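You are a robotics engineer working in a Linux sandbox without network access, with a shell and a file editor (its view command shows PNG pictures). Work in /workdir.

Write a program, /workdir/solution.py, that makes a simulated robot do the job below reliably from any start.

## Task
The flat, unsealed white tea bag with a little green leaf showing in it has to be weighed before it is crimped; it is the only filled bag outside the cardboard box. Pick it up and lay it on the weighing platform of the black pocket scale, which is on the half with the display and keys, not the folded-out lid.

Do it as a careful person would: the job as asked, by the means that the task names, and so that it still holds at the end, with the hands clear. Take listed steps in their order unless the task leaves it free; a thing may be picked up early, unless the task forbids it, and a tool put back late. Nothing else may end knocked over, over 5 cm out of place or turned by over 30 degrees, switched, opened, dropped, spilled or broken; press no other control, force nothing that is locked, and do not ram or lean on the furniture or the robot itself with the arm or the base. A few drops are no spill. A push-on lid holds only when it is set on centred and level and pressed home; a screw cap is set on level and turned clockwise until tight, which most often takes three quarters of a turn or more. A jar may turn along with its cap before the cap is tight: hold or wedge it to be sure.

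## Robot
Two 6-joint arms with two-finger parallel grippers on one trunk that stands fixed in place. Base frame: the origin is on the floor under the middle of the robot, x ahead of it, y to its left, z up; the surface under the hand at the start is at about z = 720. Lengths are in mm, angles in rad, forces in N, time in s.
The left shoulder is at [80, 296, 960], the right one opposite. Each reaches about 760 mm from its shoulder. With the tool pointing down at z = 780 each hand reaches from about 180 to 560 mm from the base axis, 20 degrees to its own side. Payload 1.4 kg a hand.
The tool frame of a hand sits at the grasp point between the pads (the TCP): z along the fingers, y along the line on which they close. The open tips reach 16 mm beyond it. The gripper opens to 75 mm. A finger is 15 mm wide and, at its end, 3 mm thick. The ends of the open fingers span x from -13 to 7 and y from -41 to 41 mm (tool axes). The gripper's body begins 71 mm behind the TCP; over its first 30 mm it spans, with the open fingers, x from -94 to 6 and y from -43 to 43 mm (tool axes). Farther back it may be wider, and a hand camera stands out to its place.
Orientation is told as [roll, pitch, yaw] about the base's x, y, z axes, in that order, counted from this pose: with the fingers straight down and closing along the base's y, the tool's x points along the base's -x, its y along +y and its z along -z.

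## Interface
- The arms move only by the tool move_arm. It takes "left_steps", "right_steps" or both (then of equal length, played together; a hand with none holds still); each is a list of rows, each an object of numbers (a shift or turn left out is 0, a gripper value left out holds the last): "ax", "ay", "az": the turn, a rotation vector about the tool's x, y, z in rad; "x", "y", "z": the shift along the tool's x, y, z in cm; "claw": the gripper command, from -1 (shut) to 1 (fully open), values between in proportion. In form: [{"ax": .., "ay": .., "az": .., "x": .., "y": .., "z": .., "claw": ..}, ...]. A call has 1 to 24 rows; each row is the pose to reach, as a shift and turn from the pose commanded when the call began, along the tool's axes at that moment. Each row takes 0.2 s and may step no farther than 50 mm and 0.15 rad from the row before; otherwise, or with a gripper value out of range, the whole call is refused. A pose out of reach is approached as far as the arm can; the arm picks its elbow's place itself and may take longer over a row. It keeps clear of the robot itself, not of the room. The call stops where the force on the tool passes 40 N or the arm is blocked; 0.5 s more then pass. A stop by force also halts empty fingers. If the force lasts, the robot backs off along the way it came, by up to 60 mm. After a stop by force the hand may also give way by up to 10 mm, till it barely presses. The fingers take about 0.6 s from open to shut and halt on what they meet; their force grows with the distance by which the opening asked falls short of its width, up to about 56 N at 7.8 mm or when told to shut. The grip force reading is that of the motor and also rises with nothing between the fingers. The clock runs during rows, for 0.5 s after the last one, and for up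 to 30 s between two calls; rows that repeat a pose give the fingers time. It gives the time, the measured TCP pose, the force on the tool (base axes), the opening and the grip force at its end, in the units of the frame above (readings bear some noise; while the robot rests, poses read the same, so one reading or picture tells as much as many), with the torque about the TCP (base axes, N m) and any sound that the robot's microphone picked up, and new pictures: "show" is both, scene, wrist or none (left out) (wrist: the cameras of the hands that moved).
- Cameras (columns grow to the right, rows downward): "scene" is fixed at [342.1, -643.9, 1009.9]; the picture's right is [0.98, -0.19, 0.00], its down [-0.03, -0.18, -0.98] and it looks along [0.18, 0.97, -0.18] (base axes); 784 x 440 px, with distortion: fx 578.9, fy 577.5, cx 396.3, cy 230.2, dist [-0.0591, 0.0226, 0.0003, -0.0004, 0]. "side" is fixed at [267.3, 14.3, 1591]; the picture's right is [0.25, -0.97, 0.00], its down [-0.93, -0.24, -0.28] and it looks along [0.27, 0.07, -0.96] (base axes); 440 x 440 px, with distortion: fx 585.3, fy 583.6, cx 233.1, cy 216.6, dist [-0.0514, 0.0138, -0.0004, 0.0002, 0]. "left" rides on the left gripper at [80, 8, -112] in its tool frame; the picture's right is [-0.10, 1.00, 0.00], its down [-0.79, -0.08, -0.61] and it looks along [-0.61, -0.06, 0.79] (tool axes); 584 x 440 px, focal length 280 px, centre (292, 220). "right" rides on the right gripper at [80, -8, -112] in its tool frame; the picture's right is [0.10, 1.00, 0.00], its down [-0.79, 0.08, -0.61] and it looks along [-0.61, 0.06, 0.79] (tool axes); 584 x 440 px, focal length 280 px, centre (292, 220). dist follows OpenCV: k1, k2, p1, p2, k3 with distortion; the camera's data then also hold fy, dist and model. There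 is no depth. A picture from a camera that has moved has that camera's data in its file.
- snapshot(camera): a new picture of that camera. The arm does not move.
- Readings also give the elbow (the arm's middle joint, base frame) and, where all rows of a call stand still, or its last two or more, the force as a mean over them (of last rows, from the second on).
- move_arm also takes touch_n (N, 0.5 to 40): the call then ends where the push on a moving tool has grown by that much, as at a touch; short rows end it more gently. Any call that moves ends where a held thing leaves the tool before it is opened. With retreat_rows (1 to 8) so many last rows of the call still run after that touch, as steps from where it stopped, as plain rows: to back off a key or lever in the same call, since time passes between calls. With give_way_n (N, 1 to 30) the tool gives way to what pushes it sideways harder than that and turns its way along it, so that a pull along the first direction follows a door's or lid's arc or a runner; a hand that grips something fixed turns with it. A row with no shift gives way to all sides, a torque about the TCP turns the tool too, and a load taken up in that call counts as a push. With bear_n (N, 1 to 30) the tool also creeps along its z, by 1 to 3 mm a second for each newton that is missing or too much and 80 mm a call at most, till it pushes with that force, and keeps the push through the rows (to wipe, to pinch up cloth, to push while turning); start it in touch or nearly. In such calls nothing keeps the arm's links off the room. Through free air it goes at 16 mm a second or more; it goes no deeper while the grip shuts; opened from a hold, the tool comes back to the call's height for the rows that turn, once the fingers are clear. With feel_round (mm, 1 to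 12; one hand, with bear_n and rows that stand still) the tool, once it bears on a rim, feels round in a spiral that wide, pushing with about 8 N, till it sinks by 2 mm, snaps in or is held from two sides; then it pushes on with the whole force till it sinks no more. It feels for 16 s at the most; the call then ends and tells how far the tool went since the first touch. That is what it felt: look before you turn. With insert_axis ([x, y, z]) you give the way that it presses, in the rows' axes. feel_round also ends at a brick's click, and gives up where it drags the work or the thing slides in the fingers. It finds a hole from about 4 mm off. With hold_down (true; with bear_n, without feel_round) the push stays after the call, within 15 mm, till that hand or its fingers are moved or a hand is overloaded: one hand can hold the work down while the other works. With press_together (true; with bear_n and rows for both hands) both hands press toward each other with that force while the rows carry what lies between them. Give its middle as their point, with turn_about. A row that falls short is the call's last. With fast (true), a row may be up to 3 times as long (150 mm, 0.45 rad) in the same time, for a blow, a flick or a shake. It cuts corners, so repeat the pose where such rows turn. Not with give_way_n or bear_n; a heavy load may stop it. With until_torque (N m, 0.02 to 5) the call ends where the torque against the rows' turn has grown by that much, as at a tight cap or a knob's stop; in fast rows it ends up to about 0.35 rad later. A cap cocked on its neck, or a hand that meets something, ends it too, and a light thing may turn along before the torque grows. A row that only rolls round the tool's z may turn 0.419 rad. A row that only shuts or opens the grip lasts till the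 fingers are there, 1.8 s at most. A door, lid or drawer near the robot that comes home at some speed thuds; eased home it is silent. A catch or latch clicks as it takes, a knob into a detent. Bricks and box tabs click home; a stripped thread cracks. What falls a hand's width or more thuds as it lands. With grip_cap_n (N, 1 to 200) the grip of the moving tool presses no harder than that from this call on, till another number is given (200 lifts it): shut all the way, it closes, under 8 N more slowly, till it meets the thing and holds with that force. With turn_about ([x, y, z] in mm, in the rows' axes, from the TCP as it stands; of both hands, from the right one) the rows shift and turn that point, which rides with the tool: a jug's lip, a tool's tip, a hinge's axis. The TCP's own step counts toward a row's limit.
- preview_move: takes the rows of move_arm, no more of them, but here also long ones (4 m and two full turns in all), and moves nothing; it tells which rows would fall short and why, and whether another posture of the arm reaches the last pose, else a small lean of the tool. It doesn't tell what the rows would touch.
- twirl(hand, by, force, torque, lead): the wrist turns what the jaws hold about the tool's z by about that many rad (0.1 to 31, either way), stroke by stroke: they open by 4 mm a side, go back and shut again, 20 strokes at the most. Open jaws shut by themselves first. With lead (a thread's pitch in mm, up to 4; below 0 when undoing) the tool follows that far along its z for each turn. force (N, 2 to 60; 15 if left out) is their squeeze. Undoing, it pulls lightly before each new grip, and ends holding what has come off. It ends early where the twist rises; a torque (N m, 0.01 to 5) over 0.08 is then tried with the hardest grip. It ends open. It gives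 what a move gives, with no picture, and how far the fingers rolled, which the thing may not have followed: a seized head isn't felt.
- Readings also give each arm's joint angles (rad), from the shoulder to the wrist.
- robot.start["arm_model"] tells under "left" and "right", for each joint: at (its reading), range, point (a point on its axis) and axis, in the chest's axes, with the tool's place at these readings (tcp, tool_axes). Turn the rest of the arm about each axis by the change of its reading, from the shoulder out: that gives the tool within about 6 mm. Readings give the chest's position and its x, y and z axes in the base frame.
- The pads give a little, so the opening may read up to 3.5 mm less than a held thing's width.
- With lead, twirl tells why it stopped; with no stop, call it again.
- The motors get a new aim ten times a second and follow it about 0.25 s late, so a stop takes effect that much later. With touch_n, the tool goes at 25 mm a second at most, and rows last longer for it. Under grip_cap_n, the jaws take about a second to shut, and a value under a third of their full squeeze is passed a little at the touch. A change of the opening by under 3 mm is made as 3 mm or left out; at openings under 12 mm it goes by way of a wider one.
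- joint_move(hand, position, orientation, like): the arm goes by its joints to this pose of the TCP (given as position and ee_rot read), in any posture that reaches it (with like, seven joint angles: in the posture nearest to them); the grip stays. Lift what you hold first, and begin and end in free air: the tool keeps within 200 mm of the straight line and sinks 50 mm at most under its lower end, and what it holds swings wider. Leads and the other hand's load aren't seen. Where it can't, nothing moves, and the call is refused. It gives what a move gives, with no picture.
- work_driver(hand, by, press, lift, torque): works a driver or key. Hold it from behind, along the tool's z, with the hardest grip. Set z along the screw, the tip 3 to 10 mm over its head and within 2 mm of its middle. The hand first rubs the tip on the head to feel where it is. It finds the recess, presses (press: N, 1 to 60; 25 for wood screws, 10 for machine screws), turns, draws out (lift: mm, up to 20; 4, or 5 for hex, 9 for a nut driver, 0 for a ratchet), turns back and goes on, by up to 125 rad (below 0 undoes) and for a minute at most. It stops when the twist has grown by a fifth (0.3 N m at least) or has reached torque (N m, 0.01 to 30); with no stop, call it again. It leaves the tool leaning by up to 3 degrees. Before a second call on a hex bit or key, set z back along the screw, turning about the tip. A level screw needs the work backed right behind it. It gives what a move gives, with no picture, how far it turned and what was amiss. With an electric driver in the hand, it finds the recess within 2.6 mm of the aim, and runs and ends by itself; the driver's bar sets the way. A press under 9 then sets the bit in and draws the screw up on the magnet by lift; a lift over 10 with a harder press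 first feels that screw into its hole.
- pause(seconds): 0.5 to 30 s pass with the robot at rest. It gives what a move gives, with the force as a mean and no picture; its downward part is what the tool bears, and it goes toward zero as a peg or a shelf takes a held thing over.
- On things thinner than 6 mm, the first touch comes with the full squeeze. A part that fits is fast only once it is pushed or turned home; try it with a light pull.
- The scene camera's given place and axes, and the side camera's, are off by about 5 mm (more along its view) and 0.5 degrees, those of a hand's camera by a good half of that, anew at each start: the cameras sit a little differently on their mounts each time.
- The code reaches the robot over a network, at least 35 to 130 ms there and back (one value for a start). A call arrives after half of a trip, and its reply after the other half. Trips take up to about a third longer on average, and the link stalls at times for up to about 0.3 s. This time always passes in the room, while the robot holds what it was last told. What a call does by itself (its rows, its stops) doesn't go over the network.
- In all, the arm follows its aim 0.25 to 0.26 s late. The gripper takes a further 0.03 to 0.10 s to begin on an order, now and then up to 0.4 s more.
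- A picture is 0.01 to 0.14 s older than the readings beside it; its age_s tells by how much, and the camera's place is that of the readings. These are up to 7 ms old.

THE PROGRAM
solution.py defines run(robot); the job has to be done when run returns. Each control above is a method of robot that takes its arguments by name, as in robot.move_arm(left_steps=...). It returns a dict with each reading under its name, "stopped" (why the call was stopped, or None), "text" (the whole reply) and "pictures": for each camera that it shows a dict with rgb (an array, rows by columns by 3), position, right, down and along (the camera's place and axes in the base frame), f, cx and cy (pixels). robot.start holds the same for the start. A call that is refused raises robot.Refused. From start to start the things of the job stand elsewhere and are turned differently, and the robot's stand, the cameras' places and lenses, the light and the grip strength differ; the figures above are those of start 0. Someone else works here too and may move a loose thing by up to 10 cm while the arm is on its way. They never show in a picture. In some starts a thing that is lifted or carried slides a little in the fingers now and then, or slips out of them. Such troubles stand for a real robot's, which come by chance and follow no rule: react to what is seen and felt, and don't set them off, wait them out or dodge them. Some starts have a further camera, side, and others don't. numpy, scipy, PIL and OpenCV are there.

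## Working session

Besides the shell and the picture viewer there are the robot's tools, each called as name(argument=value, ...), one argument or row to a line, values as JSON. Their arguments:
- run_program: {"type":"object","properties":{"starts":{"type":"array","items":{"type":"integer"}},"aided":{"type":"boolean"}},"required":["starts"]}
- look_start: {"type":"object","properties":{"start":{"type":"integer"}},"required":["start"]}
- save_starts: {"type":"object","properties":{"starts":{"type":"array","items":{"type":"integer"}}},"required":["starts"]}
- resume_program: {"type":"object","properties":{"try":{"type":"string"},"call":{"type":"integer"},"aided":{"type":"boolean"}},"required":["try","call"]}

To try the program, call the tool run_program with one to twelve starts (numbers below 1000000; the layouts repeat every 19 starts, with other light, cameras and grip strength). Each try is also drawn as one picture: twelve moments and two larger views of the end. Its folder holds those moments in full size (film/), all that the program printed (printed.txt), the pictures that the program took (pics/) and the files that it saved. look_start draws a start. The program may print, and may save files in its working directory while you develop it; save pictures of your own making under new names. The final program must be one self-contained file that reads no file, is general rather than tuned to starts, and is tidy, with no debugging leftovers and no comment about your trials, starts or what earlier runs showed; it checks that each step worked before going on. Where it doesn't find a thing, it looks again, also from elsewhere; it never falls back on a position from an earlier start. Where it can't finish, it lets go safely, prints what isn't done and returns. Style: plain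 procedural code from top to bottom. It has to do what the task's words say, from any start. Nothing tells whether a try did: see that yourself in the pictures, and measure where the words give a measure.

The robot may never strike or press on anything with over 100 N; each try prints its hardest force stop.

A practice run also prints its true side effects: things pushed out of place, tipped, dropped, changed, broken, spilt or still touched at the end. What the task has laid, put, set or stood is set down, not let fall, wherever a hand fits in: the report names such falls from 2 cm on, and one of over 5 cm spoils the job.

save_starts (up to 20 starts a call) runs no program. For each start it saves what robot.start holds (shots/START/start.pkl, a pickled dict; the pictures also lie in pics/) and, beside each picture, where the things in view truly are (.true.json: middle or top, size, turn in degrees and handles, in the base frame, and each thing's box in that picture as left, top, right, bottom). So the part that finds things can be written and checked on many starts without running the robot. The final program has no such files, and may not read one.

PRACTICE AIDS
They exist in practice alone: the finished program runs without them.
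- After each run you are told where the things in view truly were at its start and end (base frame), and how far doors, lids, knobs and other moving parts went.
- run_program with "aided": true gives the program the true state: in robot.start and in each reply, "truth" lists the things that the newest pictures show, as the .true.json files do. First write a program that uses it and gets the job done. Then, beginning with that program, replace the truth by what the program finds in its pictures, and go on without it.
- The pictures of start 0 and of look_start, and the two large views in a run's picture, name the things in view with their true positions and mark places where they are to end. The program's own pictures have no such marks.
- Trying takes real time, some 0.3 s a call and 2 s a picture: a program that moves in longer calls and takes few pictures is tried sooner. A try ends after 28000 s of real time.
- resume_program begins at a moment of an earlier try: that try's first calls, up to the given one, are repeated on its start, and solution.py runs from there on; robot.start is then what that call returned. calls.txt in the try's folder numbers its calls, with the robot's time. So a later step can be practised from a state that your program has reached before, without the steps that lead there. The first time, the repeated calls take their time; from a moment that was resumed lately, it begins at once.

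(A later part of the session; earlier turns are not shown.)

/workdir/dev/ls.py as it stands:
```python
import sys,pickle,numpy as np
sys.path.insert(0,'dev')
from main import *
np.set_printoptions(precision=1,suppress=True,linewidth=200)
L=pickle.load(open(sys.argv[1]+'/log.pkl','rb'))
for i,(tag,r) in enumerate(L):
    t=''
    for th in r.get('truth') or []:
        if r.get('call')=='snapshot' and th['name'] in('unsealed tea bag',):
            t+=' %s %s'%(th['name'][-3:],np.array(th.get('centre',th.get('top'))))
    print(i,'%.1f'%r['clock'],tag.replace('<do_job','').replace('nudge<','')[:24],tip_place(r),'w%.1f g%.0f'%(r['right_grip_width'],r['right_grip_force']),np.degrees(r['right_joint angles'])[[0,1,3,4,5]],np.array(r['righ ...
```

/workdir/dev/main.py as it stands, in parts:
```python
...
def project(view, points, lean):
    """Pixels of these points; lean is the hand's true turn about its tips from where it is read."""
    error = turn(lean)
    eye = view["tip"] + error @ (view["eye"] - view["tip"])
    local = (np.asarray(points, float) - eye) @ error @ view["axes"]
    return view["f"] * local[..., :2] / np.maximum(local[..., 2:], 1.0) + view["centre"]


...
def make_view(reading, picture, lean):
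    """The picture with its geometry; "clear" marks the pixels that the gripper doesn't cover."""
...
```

```bash
cd /workdir && python3 dev/ls.py runs/020_start209 | cut -c1-170; cat > dev/w1.py <<'E'
import sys,pickle,glob,numpy as np
for f in sorted(glob.glob('runs/0*_start*/log.pkl')):
    try: L=pickle.load(open(f,'rb'))
    except Exception as e: continue
    out=[]
    for i,(tag,r) in enumerate(L):
        if not isinstance(r,dict): continue
        kw=r.get('kw') or {}
        st=kw.get('right_steps') or []
        if st and st[0].get('claw')==-1:
            ws=[L[j][1]['right_grip_width'] for j in range(i,min(i+9,len(L))) if L[j][1].get('call')!='snapshot']
            out.append(' '.join('%.1f'%w for w in ws))
    if out: print(f.split('/')[1],' | '.join(out))
E
python3 dev/w1.py | tail -90
```

```text
0 0.0 start [260.2 -61.2 972.1] w75.0 g0 [43.7 16.  84.4 79.4 89.8] [ 0.8 -0.2  0.5] 
1 2.2 park_left [260.2 -61.2 972.1] w75.0 g0 [43.7 16.  84.4 79.4 89.8] [-1.1  0.4 -0.6] 
2 3.6 set_fingers [260.3 -61.2 972.1] w7.8 g0 [43.7 16.  84.4 79.4 89.7] [ 0.3 -0.2  0.1] 
3 7.7 aim_at<go_to<look_around [446.8 -20.1 881. ] w7.8 g0 [36.6 37.9 72.8 49.  96. ] [-5.  -3.4 -0.7] 
4 8.8 look<look_around<locate_ [446.9 -20.1 881. ] w7.8 g0 [36.6 37.9 72.8 48.9 96. ] [-4.6 -3.4 -0.6] 
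5 8.8 look<look_around<locate_ [446.9 -20.1 881. ] w7.8 g0 [36.6 37.9 72.8 48.9 96. ] [-4.6 -3.4 -0.6]  bag [499. 163. 725.]
6 12.7 aim_at<go_to<look_at<loc [553.2 -47.8 852.7] w7.8 g0 [28.4 44.6 71.9 29.7 96.4] [-4.6 -2.   0.5] 
7 13.8 look<look_at<locate_scal [553.3 -47.8 852.7] w7.8 g0 [28.4 44.6 71.9 29.7 96.4] [-4.  -2.7 -0.1] 
8 13.8 look<look_at<locate_scal [553.3 -47.8 852.7] w7.8 g0 [28.4 44.6 71.9 29.7 96.4] [-4.  -2.7 -0.1]  bag [499. 163. 725.]
9 18.2 aim_at<go_to<look_around [450.6 -22.  872.1] w7.8 g0 [36.3 39.  73.  47.9 96.2] [ 0.  -0.8 -2.8] 
10 19.4 look<look_around<locate_ [450.6 -21.9 872.2] w7.8 g0 [36.3 39.  73.  47.9 96.2] [-0.2 -1.4 -2.1] 
11 19.4 look<look_around<locate_ [450.6 -21.9 872.2] w7.8 g0 [36.3 39.  73.  47.9 96.2] [-0.2 -1.4 -2.1]  bag [499. 163. 725.]
12 23.3 aim_at<go_to<look_at<loc [432.3 141.1 797.1] w7.8 g0 [ 54.8  50.9  77.5  13.1 112.2] [-0.9 -1.3  1.7] 
13 24.5 look<look_at<locate_bag [432.3 141.1 797.1] w7.8 g0 [ 54.8  50.9  77.5  13.1 112.2] [-1.  -2.1  1.5] 
14 24.5 look<look_at<locate_bag [432.3 141.1 797.1] w7.8 g0 [ 54.8  50.9  77.5  13.1 112.2] [-1.  -2.1  1.5]  bag [499. 163. 725.]
15 26.6 aim_at<go_to<look_at<loc [471.3 151.7 764.7] w7.8 g0 [ 52.7  61.7  65.4  13.2 112.8] [-3.9 -5.3  0.8] 
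16 27.8 look<look_at<locate_bag [471.4 151.7 764.8] w7.8 g0 [ 52.7  61.7  65.4  13.2 112.8] [-3.8 -5.4  1.3] 
17 27.8 look<look_at<locate_bag [471.4 151.7 764.8] w7.8 g0 [ 52.7  61.7  65.4  13.2 112.8] [-3.8 -5.4  1.3]  bag [499. 163. 725.]
18 29.4 set_fingers<pick_up [472.1 151.3 764.9] w17.9 g0 [ 52.6  61.7  65.4  13.2 112.7] [-4.5 -4.5  1.3] 
19 31.2 aim_at<go_to<pick_up [516.5 164.4 754.7] w17.9 g0 [ 50.   74.4  42.5  22.1 111.5] [-6.3 -7.7  1.1] 
20 32.8 aim_at<touch_down<pick_u [517.  163.4 744.1] w17.9 g0 [ 49.8  76.1  41.1  22.2 111.3] [-3.6 -3.7  1.2] 
21 34.5 aim_at<touch_down<pick_u [517.1 163.9 732.9] w17.9 g0 [ 49.8  77.5  41.   21.  111.3] [-2.4 -2.7  0.6] 
22 35.9 aim_at<touch_down<pick_u [518.2 164.8 723.8] w17.9 g0 [ 49.7  79.   40.   20.4 110.8] [-5.  -5.2  2.5] 
23 37.1 aim_at<touch_down<pick_u [519.3 165.6 723.6] w17.9 g0 [ 49.7  79.2  40.   19.8 111.1] [-4.2 -5.1  3.3] 
24 38.4 aim_at<touch_down<pick_u [519.8 165.6 723.5] w18.1 g0 [ 49.7  79.1  40.2  19.4 111.1] [0.8 1.4 2. ] 
25 41.2 aim_at<press<pick_up [520.3 167.4 722.4] w17.9 g0 [ 49.9  84.9  27.5  28.6 111.6] [1.8 1.5 7. ] 
26 47.1 set_fingers<pick_up [520.9 167.8 722.5] w1.7 g16 [ 49.9  85.4  26.4  29.1 111.5] [-1.4 -1.9  6.9] 
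27 50.7 aim_at<lift_off<pick_up [523.4 169.2 724.6] w1.7 g16 [ 49.8  85.7  25.9  28.8 111.7] [-0.7  0.7 -0.1] 
28 52.8 aim_at<lift_off<pick_up [525.3 171.9 741.4] w1.7 g16 [ 49.8  83.8  26.2  29.4 111.7] [-0.1  0.2  0.1] 
29 54.8 aim_at<go_to<lift_off<pi [502.4 146.6 769.4] w1.7 g16 [ 49.9  68.2  50.   23.8 111.5] [ 1.5  2.1 -1.2] 
30 59.2 aim_at<go_to<deliver [644.7 -45.3 792.5] w1.5 g16 [ 25.8  69.3  41.5  30.9 100.6] [-7.2 -4.   0.4] 
31 60.3 look<deliver [644.8 -45.3 792.6] w1.5 g15 [ 25.8  69.3  41.5  30.9 100.6] [-7.2 -3.1  0.2] 
32 60.3 look<deliver [644.8 -45.3 792.6] w1.5 g15 [ 25.8  69.3  41.5  30.9 100.6] [-7.2 -3.1  0.2]  bag [631. -44. 793.]
33 64.8 aim_at<go_to<lay_down<de [644.2 -48.7 774.8] w1.5 g15 [ 25.4  70.6  42.8  28.9 100.4] [-0.1  0.2  2.3] 
34 66.4 aim_at<touch_down<lay_do [643.3 -51.9 759.7] w1.5 g16 [ 25.2  72.2  42.6  28.3 100.1] [-2.  -0.9  1.2] 
35 68.0 aim_at<touch_down<lay_do [644.  -51.2 748. ] w1.5 g15 [25.1 72.9 44.1 25.6 99.7] [5.5 2.7 0.3] 
36 69.5 aim_at<touch_down<lay_do [644.4 -50.5 738.9] w1.5 g15 [25.1 74.4 43.  25.4 99.7] [-13.9  -5.4   2.5] 
37 70.7 aim_at<touch_down<lay_do [645.3 -50.9 739.1] w1.5 g16 [25.1 74.4 43.2 25.1 99.8] [-0.7 -0.7  1.4] 
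38 72.0 aim_at<touch_down<lay_do [646.  -50.2 738.4] w1.5 g16 [25.1 74.3 43.6 24.3 99.9] [0.2 1.8 2.7] 
39 73.2 aim_at<press<lay_down<de [646.5 -48.7 738.5] w1.5 g15 [ 25.3  76.3  39.1  27.7 100. ] [-1.3 -0.1  3.5] 
40 74.4 set_fingers<lay_down<del [648.3 -48.8 738.4] w19.6 g0 [ 25.3  76.9  38.   28.2 100.4] [-2.2 -2.1  3. ] 
41 76.3 aim_at<lift_off<lay_down [650.  -48.5 739.3] w19.6 g0 [ 25.3  77.1  37.6  28.1 100.5] [2.7 0.6 0.4] 
42 78.3 aim_at<lift_off<lay_down [652.7 -47.7 751.5] w19.6 g0 [ 25.2  75.9  37.5  28.6 100.5] [-3.1 -1.9 -1.8] 
43 80.3 aim_at<go_to<lift_off<la [627.6 -58.8 789.5] w19.6 g0 [ 25.3  64.3  51.1  28.4 100.5] [ 4.8  1.6 -0.5] 
44 82.6 aim_at<go_to<look_at<lie [555.1 -55.3 826.3] w19.6 g0 [28.2 46.5 74.7 25.5 98.3] [ 4.4  2.  -1.3] 
45 83.7 look<look_at<lies_on_pla [555.1 -55.3 826.3] w19.6 g0 [28.3 46.5 74.7 25.5 98.3] [ 4.4  2.8 -0.9] 
46 83.7 look<look_at<lies_on_pla [555.1 -55.3 826.3] w19.6 g0 [28.3 46.5 74.7 25.5 98.3] [ 4.4  2.8 -0.9]  bag [635. -48. 743.]
47 88.3 aim_at<go_to [449.4 -23.  870.2] w19.6 g0 [36.3 38.6 74.  47.2 96.3] [ 3.6  1.3 -1.5] 
008_start12 1.7 1.7 1.7 1.7 1.7 1.7 1.7 1.7
008_start3 1.2 1.2 1.2 1.2 1.2 1.2 1.2
008_start4 0.0 0.0 0.0 0.0 0.0
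008_start5 0.0 0.0 0.0 0.0 0.0 0.0 0.0
008_start9 1.4 1.4 1.4 1.4 1.4 1.4
009_start1 1.9 1.9 1.9 1.9 1.9 1.9 1.9 1.9 1.9
009_start3 1.9 1.9 1.9 1.9 1.9 1.9 1.9 1.9 1.9
009_start4 1.7 1.7 1.7 1.7 1.7 1.7 1.7 1.7 1.7
009_start5 1.3 1.3 1.3 1.3 1.3 1.3 1.3 1.3 1.3
010_start11 1.1 1.1 1.1 1.1 1.1 1.1 1.1 1.1 1.1
010_start13 1.2 1.2 1.2 1.2 1.2 1.2 1.2 1.2 1.2 | 0.0 14.0 14.0 14.0 14.0 14.0 14.0 14.0 | 1.6 1.6 1.6 1.6 1.6 1.6 1.6 1.6 | 1.6 1.6 1.6 1.6 1.6 1.6 1.6 1.6
010_start14 1.1 1.1 1.1 1.1 1.1 1.1 1.1 1.1
010_start15 0.6 0.3 0.3 0.3 0.3 0.3 0.3 0.3
010_start16 0.0 13.8 14.0 14.0 14.0 14.0 14.0 14.0 | 0.0 16.8 17.0 17.0 17.0 17.0 17.0 17.0 | 0.0 20.0 20.0 20.0 20.0 20.0 20.0 20.0 | 1.6 1.6 1.6 1.6 1.6 1.6 1.6 1.6 | 0.9 0.7 0.7 0.5 0.5 0.5 0.5 0.5 0.5
010_start4 0.0 13.6 14.0 14.0 14.0 14.0 14.0 14.0 | 1.4 1.4 1.4 1.4 1.4 1.4 1.4 1.4
011_start13 1.6 1.6 1.6 1.6 1.6 1.6 1.6 1.6
011_start15 1.8 1.8 1.8 1.8 1.8 1.8 1.8 1.8
011_start16 1.6 1.6 1.6 1.6 1.6 1.6 1.6 1.6
011_start17 1.5 1.5 1.5 1.5 1.5 1.5 1.5 1.5
011_start18 1.6 1.6 1.6 1.6 1.6 1.6 1.6 1.6
011_start4 1.7 1.7 1.7 1.7 1.7 1.7 1.7 1.7
012_start19 1.3 1.3 1.3 1.3 1.3 1.3 1.3 1.3
012_start21 1.6 1.6 1.6 1.6 1.6 1.6 1.6 1.6
012_start25 1.6 1.6 1.6 1.6 1.6 1.6 1.6 1.6
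012_start26 1.5 1.5 1.5 1.5 1.5 1.5 1.5 1.5
012_start27 2.0 2.0 2.0 2.0 2.0 2.0 2.0 2.0
012_start28 1.4 1.4 1.4 1.4 1.4 1.4 1.4 1.4
012_start29 1.4 1.4 1.4 1.4 1.4 1.4 1.4 1.4
012_start31 1.6 1.6 1.6 1.6 1.6 1.6 1.6 1.6
012_start39 1.4 1.4 1.4 1.4 1.4 1.4 1.4 1.4
012_start41 1.6 1.6 1.6 1.6 1.6 1.6 1.6 1.6
013_start100 1.6 1.6 1.6 1.6 1.6 1.6 1.6 1.6
013_start101 1.5 1.5 1.5 1.5 1.5 1.5 1.5 1.5
013_start102 1.6 1.6 1.6 1.6 1.6 1.6 1.6 1.6
013_start103 1.5 1.5 1.5 1.5 1.5 1.5 1.5 1.5
013_start104 1.4 1.4 1.4 1.4 1.4 1.4 1.4 1.4
013_start105 1.5 1.5 1.5 1.5 1.5 1.5 1.5 1.5
013_start106 1.4 1.4 1.4 1.4 1.4 1.4 1.4 1.4
013_start107 1.6 1.6 1.6 1.6 1.6 1.6 1.6 1.6
014_start42 1.6 1.6 1.6 1.6 1.6 13.5 13.5 0.0 0.0 | 0.0 0.0 18.1 18.1 18.1 18.1
014_start43 1.3 1.3 1.3 1.3 1.3 14.1 14.1 0.0 0.0 | 0.0 0.0 17.9 17.9 17.9 17.9
014_start44 1.8 1.8 1.8 1.8 1.8 13.9 13.9 0.0 0.0 | 0.0 0.0 18.1 18.1 18.1 18.1 | 1.8 1.8 1.8 1.8 1.8 1.8 1.8 1.8
014_start45 1.7 1.6 1.6 1.6 1.6 13.6 13.6 0.0 0.0 | 0.0 0.0 18.0 18.0 18.0 18.0 | 0.0 18.0 18.0 18.0 18.0 18.0 18.0 | 0.0 23.0 23.0 23.0 23.0 23.0 23.0 | 0.0 28.0 28.0 28.0 28.0 28.0 28.0 | 0.0 33.0 33.0 33.0 33.0 33.0 33.0 | 0.0 33.0 33.0 33.0 33.0 33.0 33.0 | 0.0 33.0 33.0 33.0 33.0 33.0 33.0 | 0.0 33.0 33.0 33.0 33.0 33.0
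014_start46 1.7 1.7 1.7 1.7 1.7 13.7 13.7 0.0 0.0 | 0.0 0.0 18.0 18.0 18.0 18.0 | 1.9 1.7 1.7 1.7 1.7 1.7 1.7 1.7
014_start47 1.6 1.6 1.6 1.6 1.6 13.8 13.8 0.0 0.0 | 0.0 0.0 18.1 18.1 18.1 18.1
015_start42 1.6 1.6 1.6 1.6 1.6 14.6 14.6 0.0 18.1 | 0.0 18.1 18.1 18.1 18.1 18.1 18.1 | 0.0 18.1 18.1 18.1 18.1 18.1 18.1
015_start43 1.3 1.3 1.3 1.3 1.3 14.4 14.4 0.0 17.9 | 0.0 17.9 17.9 17.9 17.9 17.9 17.9 | 1.6 1.6 1.6 1.6 1.6 1.6 1.6 1.6
015_start45 1.6 1.6 1.6 1.6 1.6 13.6 13.6 0.0 18.0 | 0.0 18.0 18.0 18.0 18.0 18.0 18.0 | 1.6 1.6 1.6 1.6 1.4 1.4 1.4 1.4
015_start47 1.6 1.6 1.6 1.6 1.6 14.6 14.6 0.0 18.1 | 0.0 18.1 18.1 18.1 18.1 18.1 18.1 | 1.9 1.9 1.9 1.9 1.9 1.9 1.9 1.9
015_start48 1.3 1.3 1.3 1.3 1.3 14.2 14.2 0.0 18.2 | 0.0 18.2 18.2 18.2 18.2 18.2
015_start49 1.4 1.4 1.4 1.4 1.4 14.4 14.4 0.0 18.0 | 0.0 18.0 18.0 18.0 18.0 18.0 18.0 | 1.4 1.4 1.4 1.4 1.4 1.4 1.4 1.4 | 1.4 1.4 1.4 1.4 1.4 1.4 1.4 1.4
016_start50 1.9 1.9 1.9 1.9 1.9 1.9 1.9
016_start51 1.6 1.6 1.6 1.6 1.6 1.6 1.6
016_start52 1.5 1.5 1.5 1.5 1.5 1.5 1.5
016_start53 1.9 1.9 1.9 1.9 1.9 1.9 1.9
016_start54 1.4 1.4 1.4 1.4 1.4 1.4 1.4
016_start55 1.6 1.6 1.6 1.6 1.6 1.6 1.6
018_start18 1.6 1.6 1.6 1.6 1.6 1.6 1.6 1.6
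018_start19 1.3 1.3 1.3 1.3 1.3 1.3 1.3 1.3
018_start4 1.7 1.7 1.7 1.7 1.7 1.7 1.7 1.7
018_start52 1.5 1.5 1.5 1.5 1.5 1.5 1.5 1.5
020_start204 1.5 1.5 1.5 1.5 1.5 1.5 1.5 1.5
020_start209 1.7 1.7 1.7 1.7 1.5 1.5 1.5 1.5
```

```bash
cd /workdir && cat > solution.py <<'E'
def run(robot):
    r = robot.start
    print(r["text"][:900])
    for _ in range(3):
        r = robot.pause(seconds=0.5)
        print(r["clock"], r["right_grip_width"], r["right_grip_force"], r["right_position"], r["right_wrist_force"])
    robot.snapshot(camera="right")
E
```

```text
(no output)
```

resume_program(
  try="019_start209",
  call=25,
)

```text
start 209: the program ran to its end; ended at 45 s after 4 calls; force stops 0; side effects: teabag open is still touched; picture: runs/021_start209/film.png
truly, at the start (base frame, mm): unsealed tea bag middle [499.0, 163.0, 725.0], its own corners [[521.0, 203.0, 726.0], [467.0, 196.0, 726.0], [477.0, 126.0, 725.0], [531.0, 134.0, 725.0]], 100% lying open; scale platform top [636.0, -46.0, 740.0], turned 178.0 degrees; dried leaf middle [486.0, 88.0, 724.0], turned 8.0 degrees; dried leaf middle [474.0, 76.0, 724.0], turned 45.0 degrees; crimping iron jaw middle [501.0, 7.0, 735.0], turned to 16.0 degrees (shut 16.0, open 0.0); crimping iron switch middle [538.0, -31.0, 747.0], slid to 7.0 (shut 0.0, open 7.0); mini crimping iron middle [532.0, -12.0, 735.0], turned 93.0 degrees; scale lid middle [577.0, -30.0, 739.0], turned to 179.5 degrees (shut 0.0, open 180.0); plastic plate middle [665.0, 160.0, 734.0], turned -90.0 degrees; plastic spoon middle [669.0, 126.0, 730.0], turned 71.0 degrees; dried leaf middle [621.0, 404.0, 724.0], turned -28.0 degrees; scale power key middle [621.0, 3.0, 737.0], slid to -0.0 (shut 0.0, open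 2.0); scale tare key middle [620.0, -8.0, 737.0], slid to -0.0 (shut 0.0, open 2.0)
truly, at the end (base frame, mm): unsealed tea bag middle [505.0, 167.0, 727.0], its own corners [[532.0, 196.0, 725.0], [477.0, 197.0, 729.0], [490.0, 129.0, 732.0], [529.0, 154.0, 743.0]], 86% lying open; scale platform top [636.0, -46.0, 740.0], turned 178.0 degrees; dried leaf middle [486.0, 88.0, 724.0], turned 8.0 degrees; dried leaf middle [474.0, 76.0, 724.0], turned 45.0 degrees; plastic plate middle [665.0, 160.0, 734.0], turned -90.0 degrees; crimping iron jaw middle [501.0, 7.0, 735.0], turned to 16.0 degrees (shut 16.0, open 0.0); plastic spoon middle [669.0, 126.0, 730.0], turned 71.0 degrees; mini crimping iron middle [532.0, -12.0, 735.0], turned 93.0 degrees; scale power key middle [621.0, 3.0, 737.0], slid to -0.0 (shut 0.0, open 2.0); crimping iron switch middle [538.0, -31.0, 747.0], slid to 7.0 (shut 0.0, open 7.0); scale tare key middle [620.0, -8.0, 737.0], slid to -0.0 (shut 0.0, open 2.0); scale lid middle [577.0, -30.0, 739.0], turned to 179.5 degrees (shut 0.0, open 180.0); pocket scale middle [638.0, -33.0, 732.0], turned 178.0 degrees; dried leaf middle [621.0, 404.0, 724.0], turned -28.0 degrees; dried leaf middle [827.0, 89.0, 724.0], turned -82.0 degrees; dry stalk middle [647.0, -141.0, 724.0], turned -90.0 degrees
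truly, parts that move: crimping iron jaw turns from 16 (shut) to 0 (open) degrees: 16 at the start, 16 to 16 on the way, 16 at the end; crimping iron switch slides from 0 (shut) to 7 (open) mm: 7 at the start, 7 to 7 on the way, 7 at the end; scale lid turns from 0 (shut) to 180 (open) degrees: 179.5 at the start, 179.5 to 179.5 on the way, 179.5 at the end; scale power key slides from 0 (shut) to 2 (open) mm: -0 at the start, -0 to -0 on the way, -0 at the end; scale tare key slides from 0 (shut) to 2 (open) mm: -0 at the start, -0 to -0 on the way, -0 at the end
clock: 41.6
left_position: [333.4, 338.6, 919.3]
left_ee_rot: [-0.002, -0.091, -0.395]
left_wrist_force: [0.7, 0.6, -0.3]
left_mean force: [1.63, -0.08, 0.14]
left_ft_torque: [0.03, 0.01, 0.01]
left_grip_width: 75.0
left_grip_force: 0.0
left_joint angles: [-0.093, 0.113, 0.0, 1.936, 1.012, 1.527, -0.485]
left_elbow: [110.1, 305.0, 1222.0]
right_position: [512.1, 164.7, 737.1]
right_ee_rot: [-0.056, -0.77, 0.398]
right_wrist_force: [-1.0, 0.0, 7.5]
right_mean force: [-0.4, -0.47, 6.77]
right_ft_torque: [-0.02, 0.01, -0.01]
right_grip_width: 0.0
right_grip_force: 42.9
right_joint angles: [0.871, 1.443, 0.0, 0.565, 0.442, 1.944, 0.358]
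right_elbow: [241.9, -83.9, 993.9]
right joints allow a turn about the tool's z of: [1.571, -1.222]
chest position: [-0.2, 0.0, 960.0]
chest axes: [[1.0, 0.0, 0.0001], [0.0, 1.0, 0.0], [-0.0001, 0.0, 1.0]]
42.7 0.0 42.5 [512.2, 164.7, 737.0] [-0.4, -1.2, 7.4]
43.9 0.0 43.2 [512.2, 164.7, 737.0] [-0.7, -1.2, 6.7]
45.0 0.0 43.0 [512.2, 164.7, 737.0] [-1.0, -1.4, 7.3]
```

```bash
cd /workdir && cp dev/main.py solution.py && ls runs/021_start209/pics && python3 -c "
import glob
from PIL import Image
fs=sorted(glob.glob('runs/021_start209/pics/*right.png'))
im=Image.open(fs[-1]).convert('RGB').crop((190,110,390,260)).resize((1000,750),Image.LANCZOS)
im.save('dev/m209b.png')"
```

```text
037_right.json
037_right.png
```

View /workdir/dev/m209b.png

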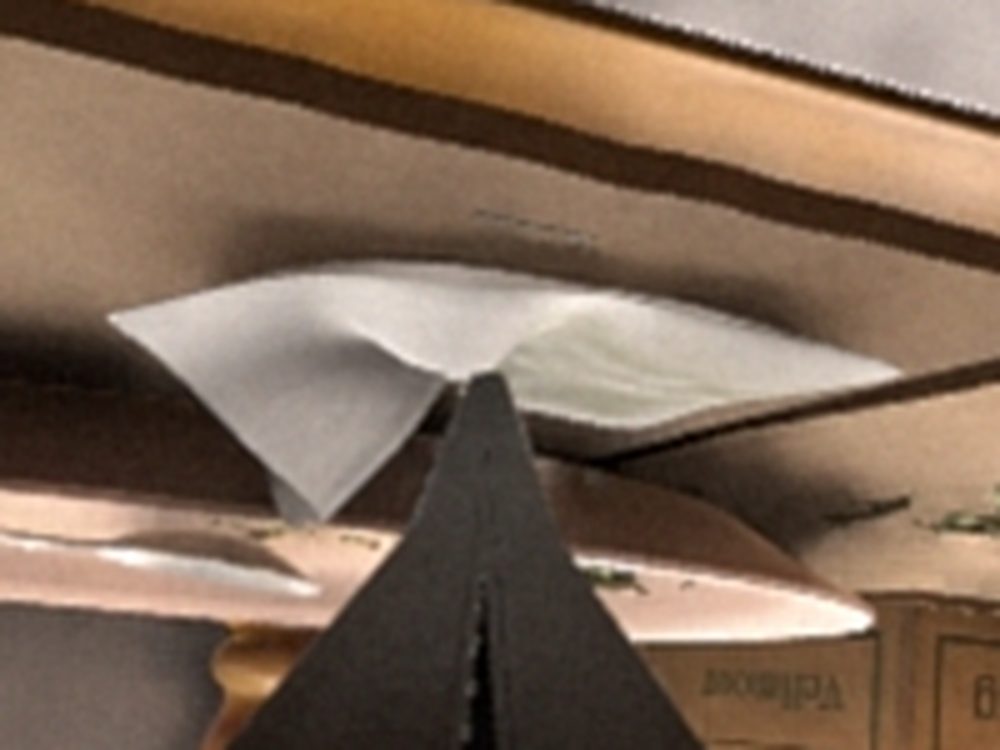

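```bash
cd /workdir && cat dev/p3.py; python3 dev/p3.py 2>&1 | tail -45; cat > dev/pnp.py <<'E'
import json,cv2,numpy as np
np.set_printoptions(precision=1,suppress=True)
j=json.load(open('runs/021_start209/pics/037_right.json')); print(j)
E
python3 dev/pnp.py
```

```text
import pickle,glob,sys,numpy as np
sys.path.insert(0,'dev')
from main import *
np.set_printoptions(precision=1,suppress=True,linewidth=200)
E=[]
for d in sorted(sum([glob.glob('runs/%s_*'%k) for k in sys.argv[1:]],[])):
    L=pickle.load(open(d+'/log.pkl','rb'))
    r=[r for t,r in L if 'lies_on' in t and r.get('call')=='snapshot'][-1]
    T={t['name']:t for t in r['truth']}
    if 'scale platform' not in T: continue
    e=np.array(T['unsealed tea bag']['centre'])-T['scale platform']['top']
    k=[i for i,(t,r) in enumerate(L) if 'press<lay' in t][0]; h=L[k][1]; az=h['right_ee_rot'][2]
    hov=[r for t,r in L[:k] if r.get('call')=='snapshot' and (t.startswith('look<deliver') or t.startswith('look<carry'))][-1]
    v=make_view(hov,hov['pictures']['right'],hov['lean'])
    sc=find_scale(without_held_bag(v),dict(place=tip_place(hov)-48*UP,yaw=np.radians(T['scale platform'].get('yaw',T['scale platform'].get('turn',0))),lean=v['lean']))
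    miss=tip_place(h)-sc['place'] if sc else np.zeros(3)*np.nan
    M=turn([0,0,-az]); E.append(np.r_[(M@e)[:2],(M@miss)[:2],np.degrees(az)])
E=np.array(E); print(len(E),'bag error (out, left), tip miss (out, left), az'); print('mean',np.nanmean(E,0),'sd',np.nanstd(E,0),'max',np.hypot(E[:,0],E[:,1]).max()); ok=~np.isnan(E[:,2]); print(ok.sum()); print(np.corrcoef(E[ok].T).round(2)[:2])
/workdir/dev/p3.py:18: RuntimeWarning: Mean of empty slice
  E=np.array(E); print(len(E),'bag error (out, left), tip miss (out, left), az'); print('mean',np.nanmean(E,0),'sd',np.nanstd(E,0),'max',np.hypot(E[:,0],E[:,1]).max()); ok=~np.isnan(E[:,2]); print(ok.sum()); print(np.corrcoef(E[ok].T).round(2)[:2])
numpy/lib/_nanfunctions_impl.py:2015: RuntimeWarning: Degrees of freedom <= 0 for slice.
  var = nanvar(a, axis=axis, dtype=dtype, out=out, ddof=ddof,
0 bag error (out, left), tip miss (out, left), az
Traceback (most recent call last):
  File "/workdir/dev/p3.py", line 18, in <module>
    E=np.array(E); print(len(E),'bag error (out, left), tip miss (out, left), az'); print('mean',np.nanmean(E,0),'sd',np.nanstd(E,0),'max',np.hypot(E[:,0],E[:,1]).max()); ok=~np.isnan(E[:,2]); print(ok.sum()); print(np.corrcoef(E[ok].T).round(2)[:2])
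                                                                                                                                                    ~^^^^^
IndexError: too many indices for array: array is 1-dimensional, but 2 were indexed
{'position': [388.8, 111.0, 762.0], 'right': [-0.4149, 0.9034, -0.1082], 'down': [0.0878, 0.1582, 0.9835], 'along': [0.9056, 0.3985, -0.1449], 'f': 280.4, 'cx': 292.0, 'cy': 220.0, 'age_s': 0.036}
```

```bash
cd /workdir && python3 dev/p3.py 011 012 016 018 020 2>&1 | tail; cat > dev/pnp.py <<'E'
import json,cv2,numpy as np,sys
sys.path.insert(0,'dev')
from main import *
np.set_printoptions(precision=1,suppress=True)
j=json.load(open('runs/021_start209/pics/037_right.json'))
P=np.array([[490,129,732],[477,197,729],[529,154,743],[532,196,725]],float)
px=np.array([(212,174),(370,185),(254,214),(318,195)],float)
rd={'right_position':[512.2,164.7,737.0],'right_ee_rot':[-0.056,-0.77,0.398],'right_grip_width':0}
view=make_view(rd,dict(j,rgb=np.zeros((440,584,3))),np.zeros(3))
print('read tip',view['tip'])
def res(p): return np.r_[(project(view,P+p[:3],p[3:])-px).ravel()/4, p[3:]/0.06, (p[2]+2)/2]
s=least_squares(res,np.zeros(6)); print(s.x[:3],np.degrees(s.x[3:]),s.fun)
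print('true tip ~',view['tip']-s.x[:3])
E
python3 dev/pnp.py
```

```text
28 bag error (out, left), tip miss (out, left), az
mean [-1.8 -2.8  4.9  0.8  9.7] sd [ 2.   4.4  4.3  1.7 11.5] max 11.704699910719626
28
[[ 1.  -0.2 -0.2 -0.1  0.1]
 [-0.2  1.  -0.1  0.4 -0.7]]
read tip [519.5 166.8 722.1]
[11.6 -3.3 -3.6] [ 2.2 -1.  -3.8] [ 0.4 -0.1  0.5  0.3 -0.9  0.5 -0.2  0.3  0.7 -0.3 -1.1 -0.8]
true tip ~ [507.9 170.1 725.7]
```

```bash
cd /workdir && cmp solution.py dev/main.py && cmp solution.py runs/019_start209/solution.py
```

```text
(no output)
```

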